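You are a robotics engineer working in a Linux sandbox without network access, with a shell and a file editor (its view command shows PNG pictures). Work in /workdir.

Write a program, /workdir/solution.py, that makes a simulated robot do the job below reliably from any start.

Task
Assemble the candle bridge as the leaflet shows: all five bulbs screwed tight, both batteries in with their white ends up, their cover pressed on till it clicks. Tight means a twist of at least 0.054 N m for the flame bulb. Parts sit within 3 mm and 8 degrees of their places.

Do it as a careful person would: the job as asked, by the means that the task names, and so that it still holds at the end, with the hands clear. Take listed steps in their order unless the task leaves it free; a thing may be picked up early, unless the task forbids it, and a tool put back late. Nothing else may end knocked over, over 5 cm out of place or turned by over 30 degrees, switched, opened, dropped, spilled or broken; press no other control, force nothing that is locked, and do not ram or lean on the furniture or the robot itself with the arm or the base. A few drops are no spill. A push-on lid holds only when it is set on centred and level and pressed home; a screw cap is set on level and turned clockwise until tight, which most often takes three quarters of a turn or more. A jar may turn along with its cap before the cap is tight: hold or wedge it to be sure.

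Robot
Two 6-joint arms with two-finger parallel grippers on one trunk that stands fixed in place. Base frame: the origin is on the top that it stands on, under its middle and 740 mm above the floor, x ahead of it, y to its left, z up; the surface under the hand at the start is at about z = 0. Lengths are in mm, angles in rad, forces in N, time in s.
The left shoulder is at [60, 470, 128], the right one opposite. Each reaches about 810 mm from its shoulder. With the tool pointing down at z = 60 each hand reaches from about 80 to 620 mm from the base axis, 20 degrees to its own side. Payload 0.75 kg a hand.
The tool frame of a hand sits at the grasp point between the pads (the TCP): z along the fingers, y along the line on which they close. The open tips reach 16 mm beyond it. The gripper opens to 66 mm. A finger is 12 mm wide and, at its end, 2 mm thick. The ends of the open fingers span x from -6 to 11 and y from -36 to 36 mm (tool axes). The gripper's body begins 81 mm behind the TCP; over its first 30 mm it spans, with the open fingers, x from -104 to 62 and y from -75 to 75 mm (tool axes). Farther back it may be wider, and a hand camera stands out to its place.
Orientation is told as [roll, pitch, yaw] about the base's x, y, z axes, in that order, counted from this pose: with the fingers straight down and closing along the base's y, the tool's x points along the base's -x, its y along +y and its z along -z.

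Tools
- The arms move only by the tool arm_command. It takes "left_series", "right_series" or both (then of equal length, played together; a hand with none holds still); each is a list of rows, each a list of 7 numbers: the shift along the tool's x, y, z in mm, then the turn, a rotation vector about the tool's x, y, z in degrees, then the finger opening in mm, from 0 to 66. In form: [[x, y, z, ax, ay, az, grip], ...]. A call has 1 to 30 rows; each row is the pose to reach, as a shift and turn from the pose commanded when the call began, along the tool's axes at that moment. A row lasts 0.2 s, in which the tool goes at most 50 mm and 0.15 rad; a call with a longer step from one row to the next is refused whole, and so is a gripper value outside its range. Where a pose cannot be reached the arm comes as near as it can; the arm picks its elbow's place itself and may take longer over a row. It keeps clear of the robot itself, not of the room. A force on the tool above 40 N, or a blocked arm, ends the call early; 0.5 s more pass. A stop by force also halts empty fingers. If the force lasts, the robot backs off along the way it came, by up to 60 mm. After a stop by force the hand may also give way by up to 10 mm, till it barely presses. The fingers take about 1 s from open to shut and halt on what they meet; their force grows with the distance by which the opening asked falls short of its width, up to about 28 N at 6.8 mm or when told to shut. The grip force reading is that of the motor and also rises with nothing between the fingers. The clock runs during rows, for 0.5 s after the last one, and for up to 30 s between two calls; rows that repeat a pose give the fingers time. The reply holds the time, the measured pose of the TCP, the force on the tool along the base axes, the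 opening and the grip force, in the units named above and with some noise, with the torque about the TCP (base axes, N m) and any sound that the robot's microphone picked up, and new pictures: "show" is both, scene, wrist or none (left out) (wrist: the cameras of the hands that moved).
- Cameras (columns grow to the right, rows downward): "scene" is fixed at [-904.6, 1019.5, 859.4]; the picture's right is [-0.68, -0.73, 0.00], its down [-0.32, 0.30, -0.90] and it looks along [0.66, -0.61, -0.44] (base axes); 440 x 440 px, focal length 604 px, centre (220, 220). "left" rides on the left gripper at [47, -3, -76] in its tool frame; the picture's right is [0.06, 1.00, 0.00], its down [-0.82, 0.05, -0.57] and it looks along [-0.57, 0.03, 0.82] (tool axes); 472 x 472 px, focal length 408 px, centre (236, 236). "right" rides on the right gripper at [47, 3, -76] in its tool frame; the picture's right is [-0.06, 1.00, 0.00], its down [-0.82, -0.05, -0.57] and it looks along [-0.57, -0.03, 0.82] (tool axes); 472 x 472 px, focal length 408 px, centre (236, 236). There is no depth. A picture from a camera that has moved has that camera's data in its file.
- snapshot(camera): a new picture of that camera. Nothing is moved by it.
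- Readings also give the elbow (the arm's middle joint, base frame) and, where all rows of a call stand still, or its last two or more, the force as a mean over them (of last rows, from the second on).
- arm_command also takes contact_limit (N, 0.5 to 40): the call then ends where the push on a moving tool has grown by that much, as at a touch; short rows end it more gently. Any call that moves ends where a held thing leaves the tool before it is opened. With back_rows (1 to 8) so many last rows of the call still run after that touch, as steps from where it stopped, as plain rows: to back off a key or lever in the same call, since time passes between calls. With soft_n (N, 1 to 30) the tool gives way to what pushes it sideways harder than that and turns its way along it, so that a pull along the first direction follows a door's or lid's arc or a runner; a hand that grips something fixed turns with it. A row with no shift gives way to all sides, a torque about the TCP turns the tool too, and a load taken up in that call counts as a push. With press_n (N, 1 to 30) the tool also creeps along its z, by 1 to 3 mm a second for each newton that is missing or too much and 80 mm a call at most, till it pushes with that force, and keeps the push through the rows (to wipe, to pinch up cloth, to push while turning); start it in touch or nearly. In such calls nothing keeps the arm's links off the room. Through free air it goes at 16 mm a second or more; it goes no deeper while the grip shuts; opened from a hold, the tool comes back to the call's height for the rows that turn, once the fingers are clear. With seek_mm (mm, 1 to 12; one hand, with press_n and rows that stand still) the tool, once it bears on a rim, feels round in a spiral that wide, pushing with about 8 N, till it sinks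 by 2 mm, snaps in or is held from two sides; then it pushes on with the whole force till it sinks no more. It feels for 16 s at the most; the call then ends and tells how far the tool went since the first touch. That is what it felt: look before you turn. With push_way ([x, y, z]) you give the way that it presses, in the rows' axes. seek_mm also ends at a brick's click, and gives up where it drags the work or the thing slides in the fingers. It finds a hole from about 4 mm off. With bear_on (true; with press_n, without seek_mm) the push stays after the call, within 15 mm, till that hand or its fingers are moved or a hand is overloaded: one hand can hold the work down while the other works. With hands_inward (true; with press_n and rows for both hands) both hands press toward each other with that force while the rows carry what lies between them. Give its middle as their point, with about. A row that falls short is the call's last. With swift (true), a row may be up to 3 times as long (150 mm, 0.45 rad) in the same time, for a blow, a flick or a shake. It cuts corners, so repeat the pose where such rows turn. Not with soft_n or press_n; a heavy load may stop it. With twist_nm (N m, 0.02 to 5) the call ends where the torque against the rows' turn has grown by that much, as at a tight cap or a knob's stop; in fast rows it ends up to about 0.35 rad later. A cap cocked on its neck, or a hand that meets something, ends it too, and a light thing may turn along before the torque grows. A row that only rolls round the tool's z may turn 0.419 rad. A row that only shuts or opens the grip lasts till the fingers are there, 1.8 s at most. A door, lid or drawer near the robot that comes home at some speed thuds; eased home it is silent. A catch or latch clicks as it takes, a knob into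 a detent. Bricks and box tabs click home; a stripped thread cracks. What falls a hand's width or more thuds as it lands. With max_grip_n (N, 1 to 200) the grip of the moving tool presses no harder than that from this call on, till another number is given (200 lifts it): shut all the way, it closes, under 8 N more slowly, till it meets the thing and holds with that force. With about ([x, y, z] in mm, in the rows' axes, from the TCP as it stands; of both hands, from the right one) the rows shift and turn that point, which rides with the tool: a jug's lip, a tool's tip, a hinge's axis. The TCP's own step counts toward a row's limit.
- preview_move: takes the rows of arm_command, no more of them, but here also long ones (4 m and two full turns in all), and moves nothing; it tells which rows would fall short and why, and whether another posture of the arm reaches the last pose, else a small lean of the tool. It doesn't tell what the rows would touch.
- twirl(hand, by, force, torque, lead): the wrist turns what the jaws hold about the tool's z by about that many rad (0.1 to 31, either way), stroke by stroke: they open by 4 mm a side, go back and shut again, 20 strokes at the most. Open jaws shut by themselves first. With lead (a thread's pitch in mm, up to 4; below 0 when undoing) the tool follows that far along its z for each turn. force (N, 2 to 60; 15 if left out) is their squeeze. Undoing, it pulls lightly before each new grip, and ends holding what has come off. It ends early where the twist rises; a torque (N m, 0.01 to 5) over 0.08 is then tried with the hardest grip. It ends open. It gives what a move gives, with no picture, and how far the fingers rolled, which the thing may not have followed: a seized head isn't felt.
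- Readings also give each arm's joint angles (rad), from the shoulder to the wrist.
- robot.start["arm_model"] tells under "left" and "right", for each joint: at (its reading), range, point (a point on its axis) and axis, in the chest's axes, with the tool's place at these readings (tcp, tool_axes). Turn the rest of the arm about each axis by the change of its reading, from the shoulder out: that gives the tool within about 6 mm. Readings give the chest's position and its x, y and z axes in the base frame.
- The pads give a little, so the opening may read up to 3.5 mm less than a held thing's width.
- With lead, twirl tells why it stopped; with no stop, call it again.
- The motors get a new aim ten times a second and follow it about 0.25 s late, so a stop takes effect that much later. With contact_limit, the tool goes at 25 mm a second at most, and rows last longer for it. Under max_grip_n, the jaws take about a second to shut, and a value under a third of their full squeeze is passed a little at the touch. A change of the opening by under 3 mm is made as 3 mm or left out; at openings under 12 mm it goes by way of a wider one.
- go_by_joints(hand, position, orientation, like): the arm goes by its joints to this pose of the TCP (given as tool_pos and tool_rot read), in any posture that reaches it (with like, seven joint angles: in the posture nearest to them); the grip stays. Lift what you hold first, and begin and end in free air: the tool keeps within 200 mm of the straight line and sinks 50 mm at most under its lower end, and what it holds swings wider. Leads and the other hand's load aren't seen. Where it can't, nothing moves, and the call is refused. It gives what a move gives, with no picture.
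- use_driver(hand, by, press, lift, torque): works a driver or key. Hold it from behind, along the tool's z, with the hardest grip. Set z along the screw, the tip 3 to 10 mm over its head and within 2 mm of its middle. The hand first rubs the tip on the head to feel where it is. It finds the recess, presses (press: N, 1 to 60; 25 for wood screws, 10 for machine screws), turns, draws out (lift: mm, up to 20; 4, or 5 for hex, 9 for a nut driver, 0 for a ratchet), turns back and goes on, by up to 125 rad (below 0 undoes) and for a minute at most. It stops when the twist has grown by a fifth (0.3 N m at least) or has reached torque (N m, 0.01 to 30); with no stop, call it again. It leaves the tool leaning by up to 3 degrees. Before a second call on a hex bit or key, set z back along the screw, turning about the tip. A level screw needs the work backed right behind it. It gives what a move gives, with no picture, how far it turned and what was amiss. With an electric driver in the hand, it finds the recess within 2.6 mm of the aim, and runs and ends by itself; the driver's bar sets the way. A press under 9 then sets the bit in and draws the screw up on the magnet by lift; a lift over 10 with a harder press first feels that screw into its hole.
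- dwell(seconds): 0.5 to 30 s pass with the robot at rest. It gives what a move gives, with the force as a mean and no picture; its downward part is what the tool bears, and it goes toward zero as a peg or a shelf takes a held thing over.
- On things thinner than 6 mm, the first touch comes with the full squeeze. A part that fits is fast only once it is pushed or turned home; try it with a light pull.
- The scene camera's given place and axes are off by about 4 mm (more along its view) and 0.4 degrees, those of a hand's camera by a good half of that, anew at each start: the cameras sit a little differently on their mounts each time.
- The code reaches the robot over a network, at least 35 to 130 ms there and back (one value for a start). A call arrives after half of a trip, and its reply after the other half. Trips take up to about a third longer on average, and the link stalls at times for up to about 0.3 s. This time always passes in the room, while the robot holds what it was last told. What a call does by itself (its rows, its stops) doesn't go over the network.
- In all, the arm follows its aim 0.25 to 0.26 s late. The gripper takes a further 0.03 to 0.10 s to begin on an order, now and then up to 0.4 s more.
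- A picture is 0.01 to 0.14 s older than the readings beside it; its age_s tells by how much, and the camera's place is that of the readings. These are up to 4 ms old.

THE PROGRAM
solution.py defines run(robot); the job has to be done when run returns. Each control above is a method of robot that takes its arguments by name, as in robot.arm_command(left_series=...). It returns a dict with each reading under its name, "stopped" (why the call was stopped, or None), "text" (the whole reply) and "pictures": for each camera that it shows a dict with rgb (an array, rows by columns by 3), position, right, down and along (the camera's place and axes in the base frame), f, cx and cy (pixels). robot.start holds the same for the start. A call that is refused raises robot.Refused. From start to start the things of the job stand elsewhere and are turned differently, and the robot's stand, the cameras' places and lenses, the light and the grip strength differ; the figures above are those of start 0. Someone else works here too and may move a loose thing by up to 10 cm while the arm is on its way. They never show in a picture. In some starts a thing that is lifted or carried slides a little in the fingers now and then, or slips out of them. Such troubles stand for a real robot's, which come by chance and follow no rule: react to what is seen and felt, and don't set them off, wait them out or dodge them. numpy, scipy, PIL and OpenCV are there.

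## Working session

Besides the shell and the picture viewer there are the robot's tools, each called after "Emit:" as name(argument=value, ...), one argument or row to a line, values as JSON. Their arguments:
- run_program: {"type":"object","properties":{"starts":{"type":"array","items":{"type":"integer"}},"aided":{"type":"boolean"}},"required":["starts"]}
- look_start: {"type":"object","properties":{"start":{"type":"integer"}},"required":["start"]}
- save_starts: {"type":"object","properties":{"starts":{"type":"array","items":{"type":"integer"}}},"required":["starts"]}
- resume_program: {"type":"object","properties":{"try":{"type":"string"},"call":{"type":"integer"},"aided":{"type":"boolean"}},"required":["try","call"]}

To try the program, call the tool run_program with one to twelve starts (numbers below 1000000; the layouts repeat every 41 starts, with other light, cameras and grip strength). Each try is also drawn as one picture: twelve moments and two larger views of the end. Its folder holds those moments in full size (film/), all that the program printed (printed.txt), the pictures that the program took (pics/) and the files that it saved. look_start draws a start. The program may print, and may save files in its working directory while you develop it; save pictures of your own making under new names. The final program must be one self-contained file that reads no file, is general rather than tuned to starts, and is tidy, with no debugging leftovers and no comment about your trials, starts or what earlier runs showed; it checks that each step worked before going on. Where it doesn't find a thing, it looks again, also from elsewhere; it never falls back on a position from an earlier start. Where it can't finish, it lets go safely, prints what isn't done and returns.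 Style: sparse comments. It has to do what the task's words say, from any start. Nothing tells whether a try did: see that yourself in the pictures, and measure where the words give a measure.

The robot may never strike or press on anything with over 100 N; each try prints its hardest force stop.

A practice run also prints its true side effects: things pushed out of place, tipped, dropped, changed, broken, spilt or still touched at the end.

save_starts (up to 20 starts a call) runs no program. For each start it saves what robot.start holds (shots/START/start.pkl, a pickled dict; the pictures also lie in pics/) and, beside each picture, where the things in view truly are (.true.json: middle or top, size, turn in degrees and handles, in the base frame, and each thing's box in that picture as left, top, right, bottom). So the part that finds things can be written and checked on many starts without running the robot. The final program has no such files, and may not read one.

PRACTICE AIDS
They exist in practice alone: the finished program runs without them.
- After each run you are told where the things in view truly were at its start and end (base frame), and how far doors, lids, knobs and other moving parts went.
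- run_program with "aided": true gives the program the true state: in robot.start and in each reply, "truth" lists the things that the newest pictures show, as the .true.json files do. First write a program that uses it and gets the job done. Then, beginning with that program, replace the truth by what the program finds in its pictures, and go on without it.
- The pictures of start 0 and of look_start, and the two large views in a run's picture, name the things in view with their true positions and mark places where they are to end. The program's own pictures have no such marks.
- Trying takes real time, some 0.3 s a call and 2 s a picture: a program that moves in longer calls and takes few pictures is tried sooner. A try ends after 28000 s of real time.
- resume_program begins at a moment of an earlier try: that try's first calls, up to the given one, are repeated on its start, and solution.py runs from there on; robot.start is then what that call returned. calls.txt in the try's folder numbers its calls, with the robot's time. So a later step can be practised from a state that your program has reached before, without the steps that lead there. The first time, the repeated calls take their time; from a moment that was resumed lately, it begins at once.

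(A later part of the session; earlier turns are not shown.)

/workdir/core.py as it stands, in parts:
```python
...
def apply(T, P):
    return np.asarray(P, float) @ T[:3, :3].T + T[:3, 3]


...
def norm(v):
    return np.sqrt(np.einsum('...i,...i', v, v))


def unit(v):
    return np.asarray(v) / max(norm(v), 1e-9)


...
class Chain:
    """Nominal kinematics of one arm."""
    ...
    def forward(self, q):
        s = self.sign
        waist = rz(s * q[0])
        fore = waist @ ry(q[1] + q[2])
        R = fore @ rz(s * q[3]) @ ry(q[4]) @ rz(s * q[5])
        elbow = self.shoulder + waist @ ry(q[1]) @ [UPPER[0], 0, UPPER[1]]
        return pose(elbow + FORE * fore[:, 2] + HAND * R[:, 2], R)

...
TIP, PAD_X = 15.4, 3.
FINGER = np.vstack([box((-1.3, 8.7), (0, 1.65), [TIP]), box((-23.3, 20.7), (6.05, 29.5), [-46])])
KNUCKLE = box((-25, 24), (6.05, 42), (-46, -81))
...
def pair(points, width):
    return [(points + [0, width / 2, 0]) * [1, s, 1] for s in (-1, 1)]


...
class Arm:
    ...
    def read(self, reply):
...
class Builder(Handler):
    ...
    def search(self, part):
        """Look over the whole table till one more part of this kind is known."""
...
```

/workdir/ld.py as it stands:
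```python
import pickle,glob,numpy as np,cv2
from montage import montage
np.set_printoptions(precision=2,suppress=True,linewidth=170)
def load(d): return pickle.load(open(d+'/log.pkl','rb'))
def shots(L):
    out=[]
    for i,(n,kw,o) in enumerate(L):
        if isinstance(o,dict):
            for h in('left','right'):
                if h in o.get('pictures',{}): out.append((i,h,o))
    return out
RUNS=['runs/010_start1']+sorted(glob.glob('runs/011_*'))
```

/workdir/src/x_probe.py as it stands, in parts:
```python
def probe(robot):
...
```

```bash
cd /workdir && cat src/x_probe.py && cat > t38.py <<'E'
import pickle,re,numpy as np
from core import *
P=pickle.load(open('runs/033_start23/probe.pkl','rb'))
ch=Chain('left')
for o,qs,text in P:
    m=re.search(r'would fall short: row ([\d, ]+) \(row (\d+): ([^;]*);',text)
    T0=ch.forward(qs[-1]); tilt=np.degrees(np.arccos(-T0[2,2]))
    out=unit((T0[:3,3]-ch.shoulder)*[1,1,0])
    desc='o=%d tilt=%.0f z.out=%.2f y.out=%.2f x.out=%.2f'%(o,tilt,T0[:3,2]@out,T0[:3,1]@out,T0[:3,0]@out)
    if not m: print(desc,'ALL OK', len(qs), 'r_last %.0f'%norm((T0[:3,3]-ch.shoulder)[:2])); continue
    k=int(m.group(2))-2
    T=ch.forward(qs[max(k-1,0)])
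    Pf=apply(T,np.vstack(pair(FINGER,o)+pair(KNUCKLE,o)))-ch.shoulder*[1,1,0]
    print(desc,'first short row',k,'last ok r=%.0f'%norm((apply(T,(0,0,TIP))-ch.shoulder)[:2]),'berth %.0f'%norm(np.c_[Pf[:,:2],np.maximum(Pf[:,2]-45,0)]).min(),m.group(3)[:80], np.round(qs[k],2))
E
python3 t38.py
```

```text
def probe(robot):
    rng = np.random.default_rng(1)
    out = []
    side = 'left'
    arm = Arm(robot, side)
    arm.follow(arm.paced([arm.joints_for(pose((230, 330, 200), hand_turn(-.7)))]), 0)
    for opening in (46., 4.):
        arm.grip(opening)
        start = arm.chain.forward(arm.command)
        n = 0
        while n < 330:
            way = arm.chain.sign * rng.uniform(-.3, 2.2)
            tilt, flip = rng.uniform(.2, 1.3), rng.random() < .3
            R = hand_turn(way + rng.normal(0, .25) + PI * flip, tilt * (-1 if flip else 1), rng.normal(0, .08))
            z = rng.uniform(3, 14)
            poses = [pose(arm.chain.shoulder * [1, 1, 0] + rz(way)[:, 0] * r + UP * z - TIP * R[:, 2], R) for r in np.r_[220, 180, 150, np.arange(130, 60, -2.7)]]
            qs = [arm.chain.inverse(T) for T in poses]
            if any(q is None for q in qs) or abs(qs[0][5] - arm.q[5]) > 3.05 or abs(qs[0][5]) > 3: continue
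            mid = arm.chain.forward((arm.q + qs[0]) / 2)
            rows = [inv(start) @ T for T in [mid] + poses]
            rows = [[float(v) for v in np.r_[T[:3, 3], rotvec(T[:3, :3]) / DEG, opening].round(3)] for T in rows]
            try:
                text = robot.preview_move(**{side + '_series': rows})['text']
            except robot.Refused as e:
                text = 'REFUSED ' + str(e)
            out.append((opening, np.array(qs), text))
            n += 1
    _pickle.dump(out, open('probe.pkl', 'wb'))
def run(robot): probe(robot)
o=46 tilt=37 z.out=-0.60 y.out=-0.06 x.out=-0.79 first short row 13 last ok r=106 berth 100 the arm would meet the robot's body [1.73 0.01 2.53 0.02 1.25 0.02]
o=46 tilt=61 z.out=-0.87 y.out=-0.12 x.out=-0.48 first short row 17 last ok r=95 berth 90 the arm would meet the robot's body [0.43 0.36 2.38 0.04 1.47 0.02]
o=46 tilt=29 z.out=-0.46 y.out=0.09 x.out=-0.88 first short row 9 last ok r=116 berth 108 the arm would meet the robot's body [ 0.34 -0.12  2.57 -0.08  1.19  0.09]
o=46 tilt=57 z.out=-0.84 y.out=0.10 x.out=-0.54 first short row 14 last ok r=103 berth 98 the arm would meet the robot's body [ 2.19  0.3   2.37 -0.04  1.47 -0.01]
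o=46 tilt=21 z.out=-0.31 y.out=0.10 x.out=-0.95 first short row 9 last ok r=117 berth 107 the arm would meet the robot's body [ 1.22 -0.27  2.66 -0.13  1.1   0.19]
o=46 tilt=45 z.out=-0.70 y.out=-0.03 x.out=-0.71 first short row 11 last ok r=111 berth 107 the arm would meet the robot's body [-0.22  0.13  2.44  0.01  1.35  0.02]
o=46 tilt=28 z.out=-0.47 y.out=0.02 x.out=-0.88 first short row 11 last ok r=111 berth 105 the arm would meet the robot's body [ 1.2  -0.14  2.59 -0.01  1.17 -0.  ]
o=46 tilt=63 z.out=-0.89 y.out=-0.11 x.out=-0.45 first short row 15 last ok r=100 berth 96 the arm would meet the robot's body [-0.03  0.39  2.34  0.05  1.52 -0.01]
o=46 tilt=17 z.out=-0.28 y.out=-0.21 x.out=-0.94 first short row 7 last ok r=122 berth 110 the arm would meet the robot's body [ 0.1  -0.28  2.67  0.05  1.04  0.12]
o=46 tilt=13 z.out=-0.22 y.out=0.23 x.out=-0.95 first short row 3 last ok r=150 berth 138 the arm would meet the robot's body [ 0.34 -0.29  2.67  0.03  0.99 -0.3 ]
o=46 tilt=52 z.out=-0.73 y.out=0.35 x.out=-0.58 first short row 9 last ok r=116 berth 103 the arm would meet the robot's body [ 0.5   0.25  2.39 -0.14  1.4  -0.07]
o=46 tilt=38 z.out=-0.62 y.out=-0.03 x.out=-0.78 first short row 12 last ok r=108 berth 104 the arm would meet the robot's body [ 1.97  0.02  2.51 -0.01  1.28  0.08]
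o=46 tilt=67 z.out=-0.91 y.out=-0.15 x.out=-0.38 first short row 22 last ok r=81 berth 77 the arm would meet the robot's body [1.64 0.44 2.38 0.05 1.49 0.02]
o=46 tilt=15 z.out=-0.26 y.out=0.15 x.out=-0.95 first short row 6 last ok r=125 berth 115 the arm would meet the robot's body [ 1.83 -0.28  2.67 -0.03  1.02 -0.09]
o=46 tilt=23 z.out=-0.39 y.out=0.02 x.out=-0.92 first short row 11 last ok r=111 berth 105 the arm would meet the robot's body [ 1.42 -0.21  2.64  0.01  1.11 -0.04]
o=46 tilt=51 z.out=-0.74 y.out=0.31 x.out=-0.60 first short row 11 last ok r=111 berth 99 the arm would meet the robot's body [ 0.2   0.24  2.41 -0.12  1.39 -0.05]
o=46 tilt=51 z.out=-0.76 y.out=-0.24 x.out=-0.60 first short row 15 last ok r=100 berth 91 the arm would meet the robot's body [1.7  0.23 2.44 0.08 1.37 0.07]
o=46 tilt=20 z.out=-0.32 y.out=0.17 x.out=-0.93 first short row 8 last ok r=119 berth 109 the arm would meet the robot's body [ 1.56 -0.24  2.65 -0.07  1.07 -0.03]
o=46 tilt=64 z.out=-0.77 y.out=0.52 x.out=-0.38 first short row 13 last ok r=106 berth 89 the arm would meet the robot's body [ 1.61  0.41  2.36 -0.21  1.49 -0.06]
o=46 tilt=60 z.out=-0.87 y.out=-0.01 x.out=-0.50 first short row 15 last ok r=100 berth 98 the arm would meet the robot's body [ 2.11  0.34  2.36  0.01  1.49 -0.03]
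o=46 tilt=43 z.out=-0.68 y.out=-0.18 x.out=0.71 first short row 14 last ok r=103 berth 100 the arm would meet the robot's body [ 1.49  0.12  2.49 -0.03  1.29  3.  ]
o=46 tilt=64 z.out=-0.82 y.out=0.43 x.out=-0.39 first short row 9 last ok r=117 berth 103 the arm would meet the robot's body [ 0.62  0.42  2.31 -0.18  1.53 -0.08]
o=46 tilt=31 z.out=-0.51 y.out=-0.14 x.out=-0.85 first short row 8 last ok r=119 berth 111 the arm would meet the robot's body [ 0.97 -0.07  2.53  0.02  1.22  0.11]
o=46 tilt=34 z.out=-0.56 y.out=0.02 x.out=-0.83 first short row 12 last ok r=108 berth 103 the arm would meet the robot's body [ 1.61 -0.03  2.55 -0.01  1.22  0.  ]
o=46 tilt=43 z.out=-0.68 y.out=0.08 x.out=-0.73 first short row 14 last ok r=103 berth 97 the arm would meet the robot's body [-0.25  0.1   2.49 -0.    1.3  -0.1 ]
o=46 tilt=62 z.out=-0.84 y.out=0.32 x.out=-0.44 first short row 17 last ok r=95 berth 84 the arm would meet the robot's body [ 1.49  0.39  2.38 -0.12  1.45 -0.04]
o=46 tilt=36 z.out=-0.57 y.out=-0.06 x.out=-0.82 first short row 10 last ok r=114 berth 107 the arm would meet the robot's body [ 0.69  0.    2.52  0.07  1.24 -0.12]
o=46 tilt=62 z.out=-0.86 y.out=-0.26 x.out=-0.44 first short row 12 last ok r=108 berth 99 the arm would meet the robot's body [0.49 0.38 2.33 0.09 1.51 0.13]
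o=46 tilt=45 z.out=-0.71 y.out=0.03 x.out=-0.71 first short row 13 last ok r=106 berth 101 the arm would meet the robot's body [ 1.63  0.13  2.46  0.    1.34 -0.04]
o=46 tilt=21 z.out=-0.36 y.out=0.08 x.out=-0.93 first short row 10 last ok r=114 berth 106 the arm would meet the robot's body [ 1.17 -0.21  2.65 -0.02  1.08 -0.03]
o=46 tilt=40 z.out=-0.64 y.out=-0.06 x.out=-0.76 first short row 11 last ok r=111 berth 105 the arm would meet the robot's body [1.02 0.06 2.48 0.01 1.29 0.05]
o=46 tilt=13 z.out=-0.22 y.out=0.16 x.out=0.96 first short row 5 last ok r=127 berth 119 the arm would meet the robot's body [ 0.66 -0.32  2.68  0.    1.   -2.98]
o=46 tilt=59 z.out=-0.86 y.out=-0.01 x.out=-0.52 first short row 18 last ok r=92 berth 90 the arm would meet the robot's body [ 2.1   0.33  2.4   0.    1.44 -0.  ]
o=46 tilt=39 z.out=-0.62 y.out=-0.01 x.out=0.78 first short row 0 last ok r=220 berth 219 joint 6 at its end (1 is at the shoulder) [ 1.97  0.33  2.08 -0.09  1.42 -2.99]
o=46 tilt=61 z.out=-0.86 y.out=-0.15 x.out=-0.48 first short row 20 last ok r=87 berth 81 the arm would meet the robot's body [ 1.58  0.36  2.41  0.06  1.44 -0.02]
o=46 tilt=16 z.out=-0.27 y.out=0.05 x.out=-0.96 first short row 8 last ok r=119 berth 112 the arm would meet the robot's body [-0.31 -0.29  2.68  0.04  1.03 -0.14]
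o=46 tilt=38 z.out=-0.62 y.out=0.02 x.out=-0.79 first short row 12 last ok r=108 berth 104 the arm would meet the robot's body [ 0.93  0.05  2.51  0.01  1.24 -0.04]
o=46 tilt=47 z.out=-0.73 y.out=0.01 x.out=-0.68 first short row 11 last ok r=111 berth 107 the arm would meet the robot's body [ 0.68  0.16  2.42 -0.01  1.38  0.02]
o=46 tilt=12 z.out=-0.19 y.out=-0.33 x.out=-0.93 first short row 3 last ok r=150 berth 133 the arm would meet the robot's body [ 2.07 -0.31  2.69  0.07  0.96  0.21]
o=46 tilt=63 z.out=-0.89 y.out=0.02 x.out=-0.45 first short row 15 last ok r=100 berth 98 the arm would meet the robot's body [ 0.43  0.39  2.34 -0.01  1.52  0.01]
o=46 tilt=52 z.out=-0.78 y.out=0.23 x.out=0.59 first short row 13 last ok r=106 berth 101 the arm would meet the robot's body [ 0.04  0.24  2.41  0.05  1.4  -2.97]
o=46 tilt=14 z.out=-0.23 y.out=0.08 x.out=-0.97 first short row 7 last ok r=122 berth 113 the arm would meet the robot's body [ 1.06 -0.34  2.69 -0.07  1.04  0.06]
o=46 tilt=72 z.out=-0.89 y.out=-0.35 x.out=-0.29 first short row 12 last ok r=108 berth 98 the arm would meet the robot's body [-0.29  0.52  2.27  0.14  1.62  0.02]
o=46 tilt=18 z.out=-0.31 y.out=0.04 x.out=-0.95 first short row 7 last ok r=122 berth 115 the arm would meet the robot's body [ 0.33 -0.28  2.64 -0.    1.09 -0.03]
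o=46 tilt=30 z.out=-0.50 y.out=-0.17 x.out=-0.85 first short row 9 last ok r=117 berth 107 the arm would meet the robot's body [ 0.61 -0.06  2.56  0.06  1.17  0.05]
o=46 tilt=72 z.out=-0.95 y.out=-0.10 x.out=-0.31 first short row 23 last ok r=79 berth 77 the arm would meet the robot's body [ 1.97  0.51  2.35  0.03  1.53 -0.01]
o=46 tilt=46 z.out=-0.60 y.out=-0.47 x.out=-0.64 first short row 9 last ok r=117 berth 99 the arm would meet the robot's body [0.11 0.16 2.47 0.21 1.31 0.02]
o=46 tilt=15 z.out=-0.26 y.out=-0.24 x.out=-0.93 first short row 6 last ok r=125 berth 113 the arm would meet the robot's body [ 1.87 -0.3   2.67 -0.    1.04  0.26]
o=46 tilt=38 z.out=-0.61 y.out=0.14 x.out=-0.78 first short row 9 last ok r=117 berth 108 the arm would meet the robot's body [ 0.49  0.05  2.49 -0.06  1.27 -0.02]
o=46 tilt=20 z.out=-0.34 y.out=0.25 x.out=-0.91 first short row 9 last ok r=117 berth 104 the arm would meet the robot's body [ 1.19 -0.26  2.64 -0.04  1.1  -0.19]
o=46 tilt=34 z.out=-0.56 y.out=0.06 x.out=-0.83 first short row 10 last ok r=114 berth 107 the arm would meet the robot's body [ 0.52 -0.    2.53 -0.02  1.21 -0.02]
o=46 tilt=36 z.out=-0.54 y.out=0.39 x.out=0.74 first short row 0 last ok r=220 berth 209 joint 6 at its end (1 is at the shoulder) [ 1.33  0.26  2.13  0.18  1.37 -2.94]
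o=46 tilt=60 z.out=-0.85 y.out=-0.17 x.out=-0.50 first short row 16 last ok r=98 berth 91 the arm would meet the robot's body [1.97 0.35 2.38 0.06 1.45 0.01]
o=46 tilt=62 z.out=-0.88 y.out=-0.01 x.out=-0.47 first short row 20 last ok r=87 berth 86 the arm would meet the robot's body [ 1.27  0.38  2.39 -0.    1.45  0.02]
o=46 tilt=40 z.out=-0.64 y.out=-0.13 x.out=-0.76 first short row 11 last ok r=111 berth 103 the arm would meet the robot's body [0.56 0.09 2.49 0.04 1.26 0.05]
o=46 tilt=20 z.out=-0.34 y.out=-0.06 x.out=-0.94 first short row 10 last ok r=114 berth 107 the arm would meet the robot's body [ 1.87 -0.23  2.66  0.01  1.06  0.05]
o=46 tilt=18 z.out=-0.26 y.out=0.28 x.out=-0.92 first short row 5 last ok r=127 berth 113 the arm would meet the robot's body [ 0.8  -0.26  2.66 -0.14  1.03 -0.02]
o=46 tilt=45 z.out=-0.70 y.out=0.25 x.out=-0.67 first short row 11 last ok r=111 berth 101 the arm would meet the robot's body [ 1.59  0.15  2.45 -0.08  1.34 -0.11]
o=46 tilt=43 z.out=-0.60 y.out=0.39 x.out=-0.70 first short row 11 last ok r=111 berth 96 the arm would meet the robot's body [ 1.53  0.09  2.49 -0.17  1.3  -0.  ]
o=46 tilt=22 z.out=-0.37 y.out=0.31 x.out=-0.88 first short row 6 last ok r=125 berth 111 the arm would meet the robot's body [ 1.49 -0.21  2.6   0.02  1.13 -0.38]
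o=46 tilt=64 z.out=-0.89 y.out=-0.12 x.out=-0.45 first short row 15 last ok r=100 berth 96 the arm would meet the robot's body [-0.31  0.4   2.34  0.05  1.52 -0.03]
o=46 tilt=48 z.out=-0.74 y.out=0.04 x.out=-0.67 first short row 16 last ok r=98 berth 93 the arm would meet the robot's body [ 1.56  0.18  2.47 -0.03  1.33  0.05]
o=46 tilt=64 z.out=-0.90 y.out=0.02 x.out=-0.44 first short row 17 last ok r=95 berth 93 the arm would meet the robot's body [-0.05  0.4   2.35 -0.01  1.51  0.01]
o=46 tilt=24 z.out=-0.41 y.out=0.12 x.out=-0.90 first short row 10 last ok r=114 berth 105 the arm would meet the robot's body [ 1.01 -0.19  2.61 -0.04  1.15 -0.05]
o=46 tilt=58 z.out=-0.83 y.out=-0.13 x.out=-0.54 first short row 15 last ok r=100 berth 94 the arm would meet the robot's body [ 0.14  0.31  2.39  0.07  1.45 -0.06]
o=46 tilt=66 z.out=-0.91 y.out=-0.12 x.out=-0.41 first short row 16 last ok r=98 berth 93 the arm would meet the robot's body [ 0.5   0.43  2.33  0.05  1.54 -0.05]
o=46 tilt=64 z.out=-0.90 y.out=0.04 x.out=-0.44 first short row 16 last ok r=98 berth 96 the arm would meet the robot's body [ 0.14  0.41  2.34  0.    1.5  -0.11]
o=46 tilt=66 z.out=-0.91 y.out=0.04 x.out=-0.41 first short row 19 last ok r=90 berth 88 the arm would meet the robot's body [ 2.02  0.42  2.36 -0.02  1.51  0.06]
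o=46 tilt=19 z.out=-0.22 y.out=-0.49 x.out=-0.84 first short row 3 last ok r=150 berth 123 the arm would meet the robot's body [-0.51 -0.24  2.67  0.22  1.    0.11]
o=46 tilt=25 z.out=-0.43 y.out=0.06 x.out=-0.90 first short row 9 last ok r=116 berth 110 the arm would meet the robot's body [ 1.77 -0.15  2.6   0.01  1.14 -0.1 ]
o=46 tilt=25 z.out=-0.38 y.out=-0.41 x.out=-0.83 first short row 8 last ok r=119 berth 103 the arm would meet the robot's body [ 1.52 -0.18  2.61  0.13  1.14  0.16]
o=46 tilt=62 z.out=-0.88 y.out=-0.05 x.out=-0.47 first short row 17 last ok r=95 berth 92 the arm would meet the robot's body [0.98 0.38 2.37 0.01 1.47 0.03]
o=46 tilt=40 z.out=-0.62 y.out=0.32 x.out=-0.71 first short row 9 last ok r=116 berth 104 the arm would meet the robot's body [ 0.11  0.06  2.47 -0.07  1.29 -0.22]
o=46 tilt=51 z.out=-0.77 y.out=0.20 x.out=-0.61 first short row 10 last ok r=114 berth 105 the arm would meet the robot's body [ 0.33  0.23  2.38 -0.07  1.42 -0.08]
o=46 tilt=28 z.out=-0.47 y.out=0.18 x.out=0.86 first short row 0 last ok r=220 berth 216 joint 6 at its end (1 is at the shoulder) [ 1.68  0.19  2.19 -0.04  1.26 -2.87]
o=46 tilt=20 z.out=-0.30 y.out=0.47 x.out=-0.83 first short row 3 last ok r=150 berth 132 the arm would meet the robot's body [ 1.69 -0.22  2.62 -0.13  1.07 -0.24]
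o=46 tilt=39 z.out=-0.54 y.out=0.47 x.out=-0.70 first short row 7 last ok r=122 berth 104 the arm would meet the robot's body [ 1.62  0.05  2.5  -0.18  1.25 -0.12]
o=46 tilt=27 z.out=-0.40 y.out=0.27 x.out=-0.88 first short row 7 last ok r=122 berth 109 the arm would meet the robot's body [ 0.66 -0.12  2.6  -0.15  1.12  0.04]
o=46 tilt=40 z.out=-0.64 y.out=0.09 x.out=0.76 first short row 0 last ok r=220 berth 219 joint 6 at its end (1 is at the shoulder) [ 1.91  0.32  2.06 -0.05  1.47 -2.93]
o=46 tilt=31 z.out=-0.52 y.out=0.08 x.out=-0.85 first short row 12 last ok r=108 berth 101 the arm would meet the robot's body [-0.01 -0.06  2.58 -0.05  1.17  0.02]
o=46 tilt=33 z.out=-0.54 y.out=0.10 x.out=-0.84 first short row 10 last ok r=114 berth 106 the arm would meet the robot's body [ 1.89 -0.05  2.54 -0.01  1.22 -0.09]
o=46 tilt=30 z.out=-0.51 y.out=0.11 x.out=-0.86 first short row 9 last ok r=116 berth 109 the arm would meet the robot's body [ 0.63 -0.08  2.55 -0.    1.21 -0.12]
o=46 tilt=41 z.out=-0.62 y.out=-0.32 x.out=-0.72 first short row 9 last ok r=116 berth 103 the arm would meet the robot's body [1.67 0.07 2.47 0.11 1.3  0.12]
< truncated lines 113-598 >
...103 berth 96 the arm would meet the robot's body [ 1.38 -0.02  2.56  0.02  1.2  -0.04]
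o=4 tilt=43 z.out=-0.67 y.out=-0.06 x.out=-0.74 first short row 14 last ok r=103 berth 96 the arm would meet the robot's body [-0.01  0.1   2.49  0.06  1.29 -0.1 ]
o=4 tilt=70 z.out=-0.91 y.out=0.26 x.out=-0.33 first short row 19 last ok r=89 berth 86 the arm would meet the robot's body [ 1.87  0.49  2.34 -0.09  1.52 -0.05]
o=4 tilt=22 z.out=-0.38 y.out=-0.11 x.out=-0.92 first short row 9 last ok r=117 berth 108 the arm would meet the robot's body [ 1.06 -0.18  2.63 -0.03  1.08  0.2 ]
o=4 tilt=17 z.out=-0.29 y.out=-0.27 x.out=-0.92 first short row 7 last ok r=122 berth 113 the arm would meet the robot's body [ 1.71 -0.29  2.66  0.01  1.07  0.25]
o=4 tilt=74 z.out=-0.94 y.out=-0.19 x.out=-0.27 first short row 19 last ok r=90 berth 86 the arm would meet the robot's body [-0.41  0.54  2.31  0.07  1.58 -0.01]
o=4 tilt=41 z.out=-0.66 y.out=0.02 x.out=-0.75 first short row 11 last ok r=111 berth 104 the arm would meet the robot's body [ 1.03  0.09  2.48 -0.02  1.29  0.04]
o=4 tilt=56 z.out=-0.82 y.out=0.18 x.out=-0.55 first short row 16 last ok r=98 berth 92 the arm would meet the robot's body [ 1.62  0.29  2.41 -0.05  1.42 -0.08]
o=4 tilt=46 z.out=-0.72 y.out=-0.08 x.out=-0.69 first short row 12 last ok r=108 berth 102 the arm would meet the robot's body [1.04 0.15 2.44 0.01 1.36 0.09]
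o=4 tilt=20 z.out=-0.32 y.out=-0.34 x.out=-0.88 first short row 10 last ok r=114 berth 105 the arm would meet the robot's body [ 1.45 -0.27  2.67  0.06  1.08  0.23]
o=4 tilt=61 z.out=-0.87 y.out=0.08 x.out=-0.49 first short row 18 last ok r=92 berth 88 the arm would meet the robot's body [ 0.12  0.36  2.39 -0.02  1.45 -0.03]
o=4 tilt=17 z.out=-0.21 y.out=-0.07 x.out=-0.97 first short row 5 last ok r=127 berth 118 the arm would meet the robot's body [-0.26 -0.31  2.68  0.17  1.03 -0.26]
o=4 tilt=67 z.out=-0.90 y.out=0.22 x.out=-0.39 first short row 13 last ok r=106 berth 101 the arm would meet the robot's body [ 0.61  0.44  2.3  -0.08  1.56 -0.04]
o=4 tilt=68 z.out=-0.86 y.out=-0.36 x.out=-0.36 first short row 15 last ok r=100 berth 96 the arm would meet the robot's body [0.1  0.45 2.33 0.14 1.54 0.04]
o=4 tilt=55 z.out=-0.78 y.out=0.28 x.out=-0.56 first short row 10 last ok r=114 berth 108 the arm would meet the robot's body [ 0.56  0.28  2.37 -0.13  1.46  0.02]
o=4 tilt=60 z.out=-0.85 y.out=-0.18 x.out=-0.50 first short row 14 last ok r=103 berth 98 the arm would meet the robot's body [-0.35  0.35  2.36  0.07  1.47 -0.01]
o=4 tilt=58 z.out=-0.80 y.out=-0.32 x.out=-0.51 first short row 12 last ok r=108 berth 103 the arm would meet the robot's body [-0.32  0.32  2.37  0.12  1.47  0.04]
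o=4 tilt=56 z.out=-0.75 y.out=0.40 x.out=-0.52 first short row 17 last ok r=95 berth 89 the arm would meet the robot's body [ 1.5   0.28  2.44 -0.15  1.4  -0.03]
o=4 tilt=46 z.out=-0.72 y.out=-0.18 x.out=-0.67 first short row 12 last ok r=108 berth 102 the arm would meet the robot's body [1.05 0.15 2.44 0.02 1.34 0.2 ]
o=4 tilt=20 z.out=-0.34 y.out=-0.21 x.out=-0.92 first short row 8 last ok r=119 berth 110 the arm would meet the robot's body [ 1.14 -0.22  2.64  0.05  1.07  0.11]
o=4 tilt=38 z.out=-0.62 y.out=0.04 x.out=-0.78 first short row 12 last ok r=108 berth 101 the arm would meet the robot's body [ 1.12  0.03  2.51 -0.01  1.27 -0.02]
o=4 tilt=43 z.out=-0.68 y.out=0.12 x.out=-0.72 first short row 11 last ok r=111 berth 104 the arm would meet the robot's body [ 0.69  0.13  2.46 -0.04  1.31 -0.04]
o=4 tilt=65 z.out=-0.82 y.out=0.42 x.out=-0.39 first short row 20 last ok r=87 berth 82 the arm would meet the robot's body [ 1.52  0.41  2.4  -0.15  1.47 -0.02]
o=4 tilt=45 z.out=-0.67 y.out=0.24 x.out=-0.70 first short row 10 last ok r=114 berth 107 the arm would meet the robot's body [ 0.59  0.16  2.45 -0.12  1.33  0.05]
o=4 tilt=68 z.out=-0.88 y.out=-0.30 x.out=-0.37 first short row 16 last ok r=98 berth 93 the arm would meet the robot's body [0.22 0.45 2.33 0.11 1.54 0.02]
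o=4 tilt=14 z.out=-0.23 y.out=-0.44 x.out=-0.87 first short row 7 last ok r=122 berth 106 the arm would meet the robot's body [ 1.46 -0.34  2.69  0.07  1.03  0.34]
o=4 tilt=18 z.out=-0.25 y.out=-0.16 x.out=-0.95 first short row 5 last ok r=127 berth 118 the arm would meet the robot's body [ 0.36 -0.26  2.66  0.16  1.03 -0.15]
o=4 tilt=24 z.out=-0.40 y.out=0.19 x.out=-0.90 first short row 10 last ok r=114 berth 105 the arm would meet the robot's body [ 0.12 -0.17  2.62 -0.06  1.11 -0.07]
o=4 tilt=43 z.out=-0.64 y.out=-0.38 x.out=-0.67 first short row 9 last ok r=117 berth 109 the arm would meet the robot's body [1.77 0.1  2.46 0.13 1.32 0.14]
o=4 tilt=39 z.out=-0.59 y.out=-0.33 x.out=-0.74 first short row 12 last ok r=108 berth 101 the arm would meet the robot's body [1.06 0.02 2.52 0.13 1.28 0.05]
o=4 tilt=54 z.out=-0.80 y.out=0.02 x.out=-0.59 first short row 13 last ok r=106 berth 100 the arm would meet the robot's body [ 2.23  0.25  2.39 -0.02  1.44  0.03]
o=4 tilt=32 z.out=-0.53 y.out=-0.12 x.out=-0.84 first short row 10 last ok r=114 berth 106 the arm would meet the robot's body [ 1.12 -0.06  2.54 -0.    1.23  0.15]
o=4 tilt=39 z.out=-0.62 y.out=0.15 x.out=-0.77 first short row 12 last ok r=108 berth 101 the arm would meet the robot's body [-0.08  0.04  2.51 -0.03  1.27 -0.09]
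o=4 tilt=47 z.out=-0.68 y.out=0.37 x.out=-0.64 first short row 13 last ok r=106 berth 99 the arm would meet the robot's body [ 1.67  0.17  2.47 -0.14  1.32 -0.06]
o=4 tilt=68 z.out=-0.87 y.out=0.34 x.out=0.36 first short row 15 last ok r=100 berth 98 the arm would meet the robot's body [ 0.1   0.44  2.33  0.13  1.55 -3.09]
o=4 tilt=39 z.out=-0.53 y.out=-0.48 x.out=-0.70 first short row 9 last ok r=117 berth 109 the arm would meet the robot's body [-0.01  0.02  2.52  0.19  1.27  0.09]
o=4 tilt=47 z.out=-0.70 y.out=-0.31 x.out=-0.65 first short row 11 last ok r=111 berth 104 the arm would meet the robot's body [1.6  0.15 2.44 0.1  1.36 0.11]
o=4 tilt=60 z.out=-0.86 y.out=0.12 x.out=-0.49 first short row 17 last ok r=95 berth 90 the arm would meet the robot's body [ 0.91  0.36  2.38 -0.04  1.45 -0.01]
o=4 tilt=32 z.out=-0.53 y.out=-0.03 x.out=-0.85 first short row 10 last ok r=114 berth 106 the arm would meet the robot's body [ 0.26 -0.04  2.55  0.04  1.19 -0.05]
o=4 tilt=64 z.out=-0.89 y.out=0.17 x.out=-0.43 first short row 17 last ok r=95 berth 91 the arm would meet the robot's body [ 1.02  0.41  2.36 -0.05  1.5  -0.05]
o=4 tilt=22 z.out=-0.36 y.out=0.46 x.out=-0.81 first short row 8 last ok r=119 berth 110 the arm would meet the robot's body [ 1.04 -0.19  2.63 -0.09  1.08 -0.32]
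o=4 tilt=60 z.out=-0.80 y.out=-0.31 x.out=-0.51 first short row 18 last ok r=92 berth 86 the arm would meet the robot's body [ 1.31  0.33  2.42  0.13  1.43 -0.06]
o=4 tilt=23 z.out=-0.39 y.out=-0.04 x.out=0.92 first short row 0 last ok r=220 berth 219 joint 6 at its end (1 is at the shoulder) [0.46 0.12 2.25 0.08 1.17 2.98]
o=4 tilt=69 z.out=-0.93 y.out=-0.11 x.out=-0.36 first short row 14 last ok r=103 berth 99 the arm would meet the robot's body [0.62 0.47 2.29 0.04 1.58 0.02]
o=4 tilt=16 z.out=-0.27 y.out=0.20 x.out=-0.94 first short row 6 last ok r=125 berth 116 the arm would meet the robot's body [ 2.29 -0.29  2.66 -0.07  1.05 -0.08]
o=4 tilt=52 z.out=-0.79 y.out=0.05 x.out=-0.62 first short row 15 last ok r=100 berth 95 the arm would meet the robot's body [ 1.54  0.22  2.43 -0.01  1.4  -0.02]
o=4 tilt=17 z.out=-0.28 y.out=-0.10 x.out=0.95 first short row 0 last ok r=220 berth 215 joint 6 at its end (1 is at the shoulder) [-0.3   0.02  2.32  0.05  1.08  2.96]
o=4 tilt=48 z.out=-0.69 y.out=0.29 x.out=-0.67 first short row 11 last ok r=111 berth 104 the arm would meet the robot's body [-0.01  0.16  2.44 -0.13  1.37  0.02]
o=4 tilt=60 z.out=-0.86 y.out=0.14 x.out=-0.49 first short row 20 last ok r=87 berth 82 the arm would meet the robot's body [ 1.41  0.34  2.41 -0.05  1.44  0.02]
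o=4 tilt=24 z.out=-0.40 y.out=-0.01 x.out=-0.92 first short row 8 last ok r=119 berth 111 the arm would meet the robot's body [ 0.41 -0.17  2.6   0.04  1.13 -0.09]
o=4 tilt=36 z.out=-0.57 y.out=-0.18 x.out=-0.80 first short row 10 last ok r=114 berth 106 the arm would meet the robot's body [ 1.73  0.    2.52  0.1   1.25 -0.05]
o=4 tilt=13 z.out=-0.23 y.out=-0.08 x.out=-0.97 first short row 4 last ok r=130 berth 121 the arm would meet the robot's body [ 0.58 -0.29  2.68  0.03  0.98  0.02]
o=4 tilt=29 z.out=-0.48 y.out=-0.10 x.out=-0.87 first short row 10 last ok r=114 berth 106 the arm would meet the robot's body [-0.02 -0.1   2.58  0.    1.17  0.11]
o=4 tilt=13 z.out=-0.20 y.out=-0.01 x.out=-0.98 first short row 4 last ok r=130 berth 121 the arm would meet the robot's body [-0.41 -0.34  2.68  0.08  1.01 -0.15]
o=4 tilt=18 z.out=-0.25 y.out=-0.42 x.out=-0.87 first short row 7 last ok r=122 berth 107 the arm would meet the robot's body [ 1.49 -0.28  2.68  0.14  1.03  0.16]
o=4 tilt=69 z.out=-0.85 y.out=-0.39 x.out=-0.34 first short row 17 last ok r=95 berth 90 the arm would meet the robot's body [0.1  0.46 2.35 0.15 1.52 0.03]
o=4 tilt=37 z.out=-0.59 y.out=0.18 x.out=-0.79 first short row 9 last ok r=117 berth 109 the arm would meet the robot's body [ 0.46  0.01  2.49 -0.07  1.27 -0.05]
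o=4 tilt=42 z.out=-0.66 y.out=0.23 x.out=-0.72 first short row 14 last ok r=103 berth 96 the arm would meet the robot's body [ 1.08  0.09  2.5  -0.05  1.27 -0.15]
o=4 tilt=26 z.out=-0.41 y.out=-0.31 x.out=-0.86 first short row 8 last ok r=119 berth 111 the arm would meet the robot's body [ 0.28 -0.13  2.6   0.08  1.12  0.15]
o=4 tilt=32 z.out=-0.54 y.out=-0.05 x.out=-0.84 first short row 10 last ok r=114 berth 106 the arm would meet the robot's body [ 0.25 -0.05  2.54  0.02  1.22  0.  ]
o=4 tilt=41 z.out=-0.65 y.out=0.07 x.out=-0.76 first short row 11 last ok r=111 berth 104 the arm would meet the robot's body [-0.07  0.07  2.48 -0.05  1.3   0.06]
o=4 tilt=44 z.out=-0.61 y.out=0.49 x.out=-0.62 first short row 9 last ok r=117 berth 109 the arm would meet the robot's body [ 2.    0.1   2.47 -0.18  1.33 -0.16]
o=4 tilt=28 z.out=-0.47 y.out=-0.18 x.out=-0.86 first short row 10 last ok r=114 berth 106 the arm would meet the robot's body [ 1.05 -0.09  2.58  0.03  1.15  0.13]
o=4 tilt=30 z.out=-0.50 y.out=-0.06 x.out=-0.86 first short row 10 last ok r=114 berth 106 the arm would meet the robot's body [ 2.15 -0.06  2.57  0.01  1.16  0.05]
o=4 tilt=30 z.out=-0.50 y.out=0.08 x.out=-0.86 first short row 10 last ok r=114 berth 106 the arm would meet the robot's body [-0.22 -0.09  2.56  0.03  1.2  -0.18]
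o=4 tilt=14 z.out=-0.24 y.out=0.20 x.out=-0.95 first short row 6 last ok r=125 berth 116 the arm would meet the robot's body [ 0.9  -0.33  2.68  0.01  1.04 -0.24]
o=4 tilt=38 z.out=-0.62 y.out=0.01 x.out=-0.79 first short row 11 last ok r=111 berth 104 the arm would meet the robot's body [-0.28  0.05  2.5   0.05  1.26 -0.15]
o=4 tilt=22 z.out=-0.38 y.out=0.15 x.out=-0.91 first short row 10 last ok r=114 berth 105 the arm would meet the robot's body [ 0.04 -0.22  2.63 -0.    1.12 -0.16]
o=4 tilt=27 z.out=-0.44 y.out=-0.19 x.out=-0.88 first short row 10 last ok r=114 berth 105 the arm would meet the robot's body [ 0.09 -0.15  2.59  0.07  1.17  0.03]
o=4 tilt=19 z.out=-0.33 y.out=-0.03 x.out=-0.94 first short row 7 last ok r=122 berth 114 the arm would meet the robot's body [ 0.43 -0.22  2.64  0.02  1.06 -0.01]
o=4 tilt=30 z.out=-0.39 y.out=-0.51 x.out=0.77 first short row 10 last ok r=114 berth 106 the arm would meet the robot's body [ 1.65 -0.11  2.62 -0.21  1.14  3.06]
o=4 tilt=34 z.out=-0.55 y.out=-0.02 x.out=-0.83 first short row 9 last ok r=117 berth 109 the arm would meet the robot's body [ 0.91 -0.03  2.52  0.03  1.24 -0.06]
o=4 tilt=58 z.out=-0.79 y.out=0.34 x.out=0.50 first short row 12 last ok r=108 berth 106 the arm would meet the robot's body [-0.46  0.31  2.37  0.13  1.46 -3.07]
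o=4 tilt=43 z.out=-0.66 y.out=0.29 x.out=-0.69 first short row 10 last ok r=114 berth 107 the arm would meet the robot's body [ 0.53  0.12  2.46 -0.1   1.32 -0.11]
o=4 tilt=41 z.out=-0.34 y.out=-0.79 x.out=-0.51 first short row 3 last ok r=150 berth 127 the arm would meet the robot's body [0.93 0.02 2.56 0.37 1.22 0.17]
o=4 tilt=23 z.out=-0.39 y.out=-0.06 x.out=-0.92 first short row 10 last ok r=114 berth 106 the arm would meet the robot's body [-0.   -0.2   2.63 -0.01  1.11  0.08]
o=4 tilt=45 z.out=-0.65 y.out=-0.23 x.out=-0.72 first short row 11 last ok r=111 berth 104 the arm would meet the robot's body [ 1.82  0.12  2.46  0.14  1.33 -0.12]
o=4 tilt=59 z.out=-0.84 y.out=0.21 x.out=-0.51 first short row 18 last ok r=92 berth 87 the arm would meet the robot's body [ 1.56  0.34  2.41 -0.08  1.43 -0.01]
o=4 tilt=21 z.out=-0.34 y.out=0.09 x.out=-0.94 first short row 8 last ok r=119 berth 111 the arm would meet the robot's body [ 0.69 -0.24  2.63  0.08  1.11 -0.27]
o=4 tilt=21 z.out=-0.36 y.out=-0.01 x.out=-0.93 first short row 9 last ok r=117 berth 108 the arm would meet the robot's body [-0.1  -0.22  2.64  0.01  1.1  -0.01]
o=4 tilt=31 z.out=-0.51 y.out=0.02 x.out=-0.86 first short row 10 last ok r=114 berth 106 the arm would meet the robot's body [ 0.21 -0.07  2.55  0.01  1.2  -0.03]
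o=4 tilt=35 z.out=-0.58 y.out=-0.09 x.out=-0.81 first short row 13 last ok r=106 berth 98 the arm would meet the robot's body [1.52 0.   2.55 0.02 1.21 0.04]
o=4 tilt=24 z.out=-0.40 y.out=0.14 x.out=-0.90 first short row 11 last ok r=111 berth 103 the arm would meet the robot's body [ 0.03 -0.2   2.63 -0.03  1.13 -0.09]
o=4 tilt=64 z.out=-0.88 y.out=-0.22 x.out=-0.43 first short row 17 last ok r=95 berth 90 the arm would meet the robot's body [0.25 0.41 2.36 0.08 1.5  0.01]
o=4 tilt=71 z.out=-0.91 y.out=-0.25 x.out=-0.33 first short row 16 last ok r=98 berth 94 the arm would meet the robot's body [0.1  0.48 2.31 0.1  1.58 0.  ]
o=4 tilt=68 z.out=-0.89 y.out=0.29 x.out=-0.36 first short row 22 last ok r=81 berth 77 the arm would meet the robot's body [ 1.26  0.45  2.39 -0.09  1.49 -0.05]
o=4 tilt=24 z.out=-0.38 y.out=-0.24 x.out=-0.89 first short row 7 last ok r=122 berth 113 the arm would meet the robot's body [ 0.43 -0.17  2.61  0.09  1.11  0.05]
o=4 tilt=17 z.out=-0.29 y.out=-0.01 x.out=-0.96 first short row 7 last ok r=122 berth 114 the arm would meet the robot's body [ 1.77 -0.28  2.66  0.07  1.06 -0.13]
o=4 tilt=28 z.out=-0.47 y.out=-0.12 x.out=-0.88 first short row 9 last ok r=116 berth 108 the arm would meet the robot's body [ 1.82 -0.12  2.57  0.01  1.17  0.11]
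o=4 tilt=42 z.out=-0.62 y.out=0.36 x.out=-0.70 first short row 7 last ok r=122 berth 115 the arm would meet the robot's body [ 2.36  0.11  2.45 -0.13  1.3  -0.13]
o=4 tilt=49 z.out=-0.71 y.out=-0.38 x.out=-0.60 first short row 10 last ok r=114 berth 107 the arm would meet the robot's body [0.16 0.18 2.42 0.12 1.38 0.16]
o=4 tilt=66 z.out=-0.83 y.out=-0.40 x.out=-0.39 first short row 21 last ok r=84 berth 79 the arm would meet the robot's body [ 1.15  0.43  2.4   0.14  1.46 -0.03]
```

```bash
cd /workdir && cat stat5.py | head -30; grep -c STALLED runs/03[02]_*/dbg.txt runs/02[89]_*/dbg.txt | tr '\n' ' '
```

```text
import glob,re,collections,sys
S=collections.defaultdict(list)
for a in sys.argv[1:]:
  for d in sorted(glob.glob(a)):
    cur=None
    for line in open(d+'/dbg.txt'):
        m=re.match(r'\s+pick (\w+) (\w+) .* up (\S+) lean (\S+)',line)
        if m: cur=[m[1],int(m[4]),0,False]; S[m[1],int(m[4])].append(cur)
        elif cur and 'STALLED' in line: cur[2]+=1
        elif cur and 'down 10' in line: cur[3]=True
for k in sorted(S):
    v=[c[2] for c in S[k] if c[3]]
    if v: print(k,len(v),'stalled',sum(x>0 for x in v),[x for x in v if x])
runs/030_start21/dbg.txt:0 runs/030_start22/dbg.txt:0 runs/030_start23/dbg.txt:1 runs/030_start24/dbg.txt:0 runs/030_start25/dbg.txt:0 runs/030_start26/dbg.txt:0 runs/032_start21/dbg.txt:0 runs/032_start23/dbg.txt:0 runs/032_start24/dbg.txt:0 runs/032_start27/dbg.txt:11 runs/032_start28/dbg.txt:2 runs/032_start29/dbg.txt:1 runs/028_start0/dbg.txt:3 runs/028_start10/dbg.txt:0 runs/028_start11/dbg.txt:0 runs/028_start13/dbg.txt:0 runs/028_start14/dbg.txt:3 runs/028_start15/dbg.txt:0 runs/029_start17/dbg.txt:0 runs/029_start18/dbg.txt:1 runs/029_start19/dbg.txt:5 runs/029_start2/dbg.txt:0 runs/029_start5/dbg.txt:1 runs/029_start8/dbg.txt:1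 
```

```bash
cd /workdir && grep -n STALLED runs/032_start27/dbg.txt | head -3; n=$(grep -n STALLED runs/032_start27/dbg.txt | sed -n 2p | cut -d: -f1); sed -n "$((n-22)),$((n+110))p" runs/032_start27/dbg.txt | grep -v "down 10\|down 5\|bridge" | cut -c1-150
```

```text
390:    STALLED
397:    STALLED
403:    STALLED
    seen bulb 0.76 72 3668 0.73 [-0.02 -0.03  0.01  0.05 -0.34 -0.06]
CHECKPOINT 520
SLOT 16 bulb
  pick bulb right [ 415.33 -536.53    9.95] up -0.03 lean 38 cost 9.03 score 0.51 63 [ 1.13  0.14 -0.14 -2.53 -0.02 -0.34]
      peek peek_05_pick.png
    at [ 0.14 -0.36  0.72 -0.16 -0.29 -0.24] [ 7.7 -7.7 -0.9]
    grip 17.6 19.3
    load 0.78 49 [ 1.7  -0.   -1.62  0.14 -2.42  0.13]
    load 0.58 50 [ 0.89  0.08 -2.5   0.16 -1.14  0.1 ]
      peek peek_06_load.png
    down -4.5 [ 1.49  0.03  7.63  0.27 -1.19  0.09] [ 1.3 12.1 17. ]
    STALLED
    load 0.69 49 [-0.17  0.1   0.75 -0.32  2.33 -0.25]
    down -4.5 [-0.57  0.2   3.61 -0.17 -0.19 -0.04] [-1.6 14.9 16.6]
    down -8 [-0.49  0.43  7.12  0.05 -0.56  0.26] [-1.4 14.4 19.7]
    STALLED
    load 0.64 49 [-0.05 -0.14 -0.23 -0.14 -0.71 -0.1 ]
    down -4.5 [ 1.31  0.44  7.57  0.49 -0.84  0.37] [ 0.9 13.5 17.1]
    STALLED
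    load 0.59 49 [ 0.24  0.05 -0.66 -0.11 -1.38 -0.14]
      peek peek_07_load.png
    down -4.5 [ 2.24 -0.19  8.24  0.17 -1.09  0.17] [ 1.7  9.5 15.4]
    STALLED
    load 0.55 49 [-0.06 -0.    0.2  -0.13  0.11 -0.1 ]
      peek peek_08_load.png
    down -4.5 [ 0.64  1.05  7.86  0.43 -0.88  0.01] [ 2.3 16.2 17.7]
    STALLED
    load 0.67 50 [-0.38 -0.03  1.06 -0.07  0.1  -0.07]
    down -4.5 [ 1.36  0.42  6.84 -0.   -0.82  0.3 ] [ 0.3 15.3 14.6]
    STALLED
    load 0.63 49 [ 0.09  0.05 -0.29 -0.16 -0.12 -0.08]
    down -4.5 [ 0.98  0.34  7.38  0.2  -0.67  0.22] [ 0.2 12.5 17.1]
    STALLED
    load 0.60 49 [ 0.16 -0.07 -0.46  0.01  0.02  0.05]
      peek peek_09_load.png
    down -4.5 [ 0.    1.14  4.05  0.29 -0.1   0.36] [ 1.2 10.1  8.6]
    down -8 [ 0.15  1.11  7.38  0.14 -0.33  0.53] [ 0.9 15.1 15.2]
    STALLED
    load 0.63 49 [ 0.26  0.06 -0.3  -0.2   0.12 -0.16]
    down -4.5 [ 0.95  0.23  8.29  0.13 -0.83 -0.12] [ 0.7 13.4 20.4]
    STALLED
    load 0.63 50 [ 0.4   0.   -1.14  0.05 -0.16  0.09]
    down -4.5 [-0.65 -0.25  5.74 -0.08 -0.36  0.47] [-1.2 10.5 15.9]
    STALLED
TROUBLE the bulb does not go in insert
  lay down [ 420.  -410.    17.4] [ 0.16 -0.99  0.  ]
    load 0.79 50 [-1.25 -0.12  3.57  0.22 -0.16  0.13]
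  pick bulb right [ 420.  -410.    17.4] up 0.00 lean 38 cost 9.43 score 0.86 66 [ 0.05  0.02  0.34  2.19  0.42 -0.48]
    at [ 0.38  0.01  0.97  0.09  0.01 -0.1 ] [ 4.4 -2.5  4.9]
    grip 17.6 18.2
    load 0.71 47 [ 0.42  0.1  -0.01 -0.13 -2.21 -0.13]
    load 0.67 46 [ 0.1   0.01 -0.26 -0.17 -0.6  -0.08]
    down -4.5 [ 0.74  0.3   6.32 -0.12 -0.8   0.41] [ 1.3 11.1 14.8]
    STALLED
    load 0.69 47 [-0.13 -0.    0.35 -0.15  0.76 -0.11]
    down -4.5 [-0.8   0.4   2.34  0.05 -0.08  0.22] [ 0.3  8.  11.8]
    down -8 [-0.76  0.47  5.9   0.09 -0.3   0.18] [-2.4  6.5 14.3]
    load 0.77 47 [ 0.1  -0.12  0.11 -0.09 -0.9  -0.11]
    stroke [ 0.61  0.61 -0.6 ] [-0.24  0.67 -2.44] [ 0.03  0.01  0.06 -0.01] 5.4 17.8
    stroke [ 0.26 -0.56 -0.1 ] [ 0.09 -0.3  -1.53] [ 0.04  0.03  0.03 -0.01] 5.4 17.6
    stroke [0.66 0.11 0.4 ] [ 0.16  0.51 -1.17] [ 0.01  0.03 -0.02  0.06  0.04  0.04  0.03  0.02  0.07  0.06  0.1   0.12] 5.3 17.6
    stroke [-0.05  0.3  -0.63] [-0.37  0.32 -0.93] [0.22 0.21] 0.5 17.6
    seen bulb 0.73 77 4085 0.84 [ 0.32 -0.02  0.76  0.36 -0.14 -0.01]
CHECKPOINT 660
SLOT 17 bulb
  pick bulb right [ 164.18 -364.06   25.39] up 1.00 lean 30 cost 10.33 score 0.29 61 [-1.63 -0.67 -0.04 -0.01  0.01  2.5 ]
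      peek peek_10_pick.png
TROUBLE the bulb is not where it was pick
lead bulb [ 164.18 -364.06   25.39]
  new bulb [ 164.1  -364.81   25.68] 1.0 0.51
  pick bulb right [ 164.1  -364.81   25.68] up 1.00 lean 38 cost 10.61 score 0.81 65 [-0.14  1.29  0.72  0.06 -0.03 -0.08]
    at [ 0.39 -0.02 -0.15  0.03 -0.14  0.19] [1.5 4.  6. ]
    grip 17.6 19.2
    load 0.69 46 [-0.43 -0.05 -0.19  0.2  -0.48  0.15]
    load 0.77 45 [-0.18  0.02  0.44 -0.05  2.89 -0.05]
    down -4.5 [ 0.08  0.04  1.65 -0.11 -0.28  0.08] [8.4 9.7 4.2]
    down -8 [ 0.28  0.22  3.97  0.06 -0.41  0.13] [10.2 12.4  8.4]
    load 0.69 45 [-0.6  -0.12  0.44 -0.1  -1.42 -0.07]
    stroke [-0.13 -0.24 -1.66] [-0.   -0.13 -3.15] [0.   0.05 0.03 0.12] 5.4 17.6
    stroke [-0.29  0.02  0.28] [-0.28 -0.19 -1.36] [0.05 0.07 0.05 0.  ] 5.4 17.6
    stroke [0.47 1.25 0.84] [-0.39  1.59 -0.58] [0.03 0.04 0.06 0.03 0.04 0.04 0.02 0.01 0.02 0.07 0.11 0.18] 5.3 17.6
```

```bash
cd /workdir && cat > t39.py <<'E'
import glob,re
for d in sorted(glob.glob('runs/02[5-9]_*')+glob.glob('runs/03*_*')):
    try: L=open(d+'/dbg.txt').read().splitlines()
    except: continue
    for l in L:
        m=re.match(r'\s*(thing|new) (\w+) \[\s*(\S+)\s+(\S+)\s+(\S+)\s*\] (?:up )?(\S+) (\S+)',l)
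        if m and (float(m[3])>560 or abs(float(m[4]))>510 or float(m[3])<60): print(d[5:],l.strip())
E
python3 t39.py | cut -c1-110 | head -40
```

```text
025_start13 thing battery [ 564.42 -382.71    7.02] up -0.01 0.64
027_start10 thing collar [ 38.04 172.55   6.75] up 1.00 0.9
027_start10 thing collar [ 41.06 336.56   6.47] up 1.00 0.89
027_start13 thing battery [ 564.65 -382.28    6.63] up -0.00 0.71
027_start15 thing sleeve [471.86 512.08  11.18] up -0.00 0.88
027_start15 thing sleeve [ 176.05 -582.92    9.77] up 0.00 0.5
028_start0 new collar [ 52.5  263.28   6.92] 1.0 0.99
028_start10 thing collar [ 37.7  172.95   6.24] up 1.00 0.74
028_start10 thing collar [ 41.44 336.96   6.53] up 1.00 0.8
028_start13 thing battery [ 564.21 -382.6     6.77] up -0.00 0.63
028_start15 thing sleeve [471.8  512.29  11.56] up -0.00 0.87
028_start15 thing sleeve [ 177.04 -583.06    9.95] up -0.00 0.49
029_start2 thing sleeve [459.07 555.71  10.73] up -0.01 0.46
030_start21 new sleeve [ 638.39 -322.02   11.  ] 0.02 0.61
030_start23 thing collar [ 11.24 341.52   6.33] up 1.00 0.83
030_start23 thing sleeve [451.53 560.29   9.19] up -0.00 0.47
030_start23 new sleeve [407.14 553.16  11.54] -0.03 0.59
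030_start26 thing sleeve [580.35 260.04  13.58] up 0.02 0.56
030_start26 thing sleeve [575.8  334.68  11.5 ] up -0.01 0.62
032_start21 new sleeve [ 639.12 -324.18   11.04] 0.02 0.59
032_start23 thing collar [ 11.67 341.12   6.52] up 1.00 0.8
032_start23 new sleeve [408.96 553.13  11.51] -0.02 0.55
032_start23 new sleeve [162.4  572.34  10.99] 0.0 0.45
032_start23 new sleeve [268.72 563.92  11.33] 0.0 0.51
032_start23 new sleeve [639.82 243.06  10.51] 0.0 0.46
032_start23 new sleeve [281.14 561.05  23.92] 1.0 0.7
032_start27 thing bulb [ 415.33 -536.53    9.95] up -0.03 0.62
032_start28 thing sleeve [564.26 311.17   9.92] up -0.00 0.69
```

```bash
cd /workdir && cat st.py | head -40; ls shots | wc -l; ls shots/0 ; python3 - <<'E'
import json,glob
f=sorted(glob.glob('shots/0/**/*.true.json',recursive=True))
print(f); d=json.load(open(f[0])); print(type(d), str(d)[:700])
E
```

```text
"""Offline: a Builder as it was at a checkpoint of a run."""
from ld import *
import core, time
from core import *
core.log=lambda *a: None
core.peek=lambda *a,**k: None
class R:
    def __init__(s,o): s.start=o
def states(d): return pickle.load(open(d+'/states.pkl','rb'))
def builder(d,call=None,L=None):
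    S=states(d); st=S[min(S) if call is None else call]; L=L or load(d)
    s=Builder(R(L[0][2])); w=s.world
    for a,(e,c,o,held,hold) in zip(s.arms,st['arms']):
        a.read(L[st['call']][2]); a.tune(e); a.calibrated=True; a.command,a.opening=c,o
    w.bridge=st['bridge']; w.furnish(st['boards'],st['leaflet'])
    w.things=[Thing(PARTS[k],T) for k,T in st['things']]; w.seated={SLOTS[k]:T for k,T in st['seated'].items()}
    s.L=L
    return s
def pic(s,i,side=None):
    o=s.L[i][2]
    for a in s.arms:
        if a.side in o.get('pictures',{}) and side in (None,a.side):
            a.read(o); return Picture(a,o['pictures'][a.side])
45
pics
start.pkl
['shots/0/pics/000_left.true.json', 'shots/0/pics/000_right.true.json', 'shots/0/pics/000_scene.true.json']
<class 'dict'> {'time_s': 0.0, 'things': [{'name': 'candle bridge', 'centre': [213.0, -21.0, 64.0], 'size': [280.0, 120.0, 128.0], 'yaw': -23.0, 'tilt': 0, 'foot_top_z': [0.0, 128.0], 'box': [0, 0, 113, 58]}, {'name': 'candle collar', 'centre': [127.0, 204.0, 14.0], 'size': [39.0, 39.0, 13.0], 'yaw': -168.0, 'tilt': 29, 'foot_top_z': [-3.0, 30.0]}, {'name': 'candle sleeve', 'centre': [400.0, 220.0, 32.0], 'size': [22.0, 22.0, 48.0], 'yaw': -13.0, 'tilt': 0, 'foot_top_z': [8.0, 56.0], 'box': [419, 92, 472, 147]}, {'name': 'candle collar', 'centre': [54.0, 263.0, 7.0], 'size': [39.0, 39.0, 13.0], 'yaw': 93.0, 'tilt': 0, 'foot_top_z': [0.0, 13.0]}, {'name': 'candle sleeve', 'centre': [398.0, 345.0, 32.0], 'si
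```

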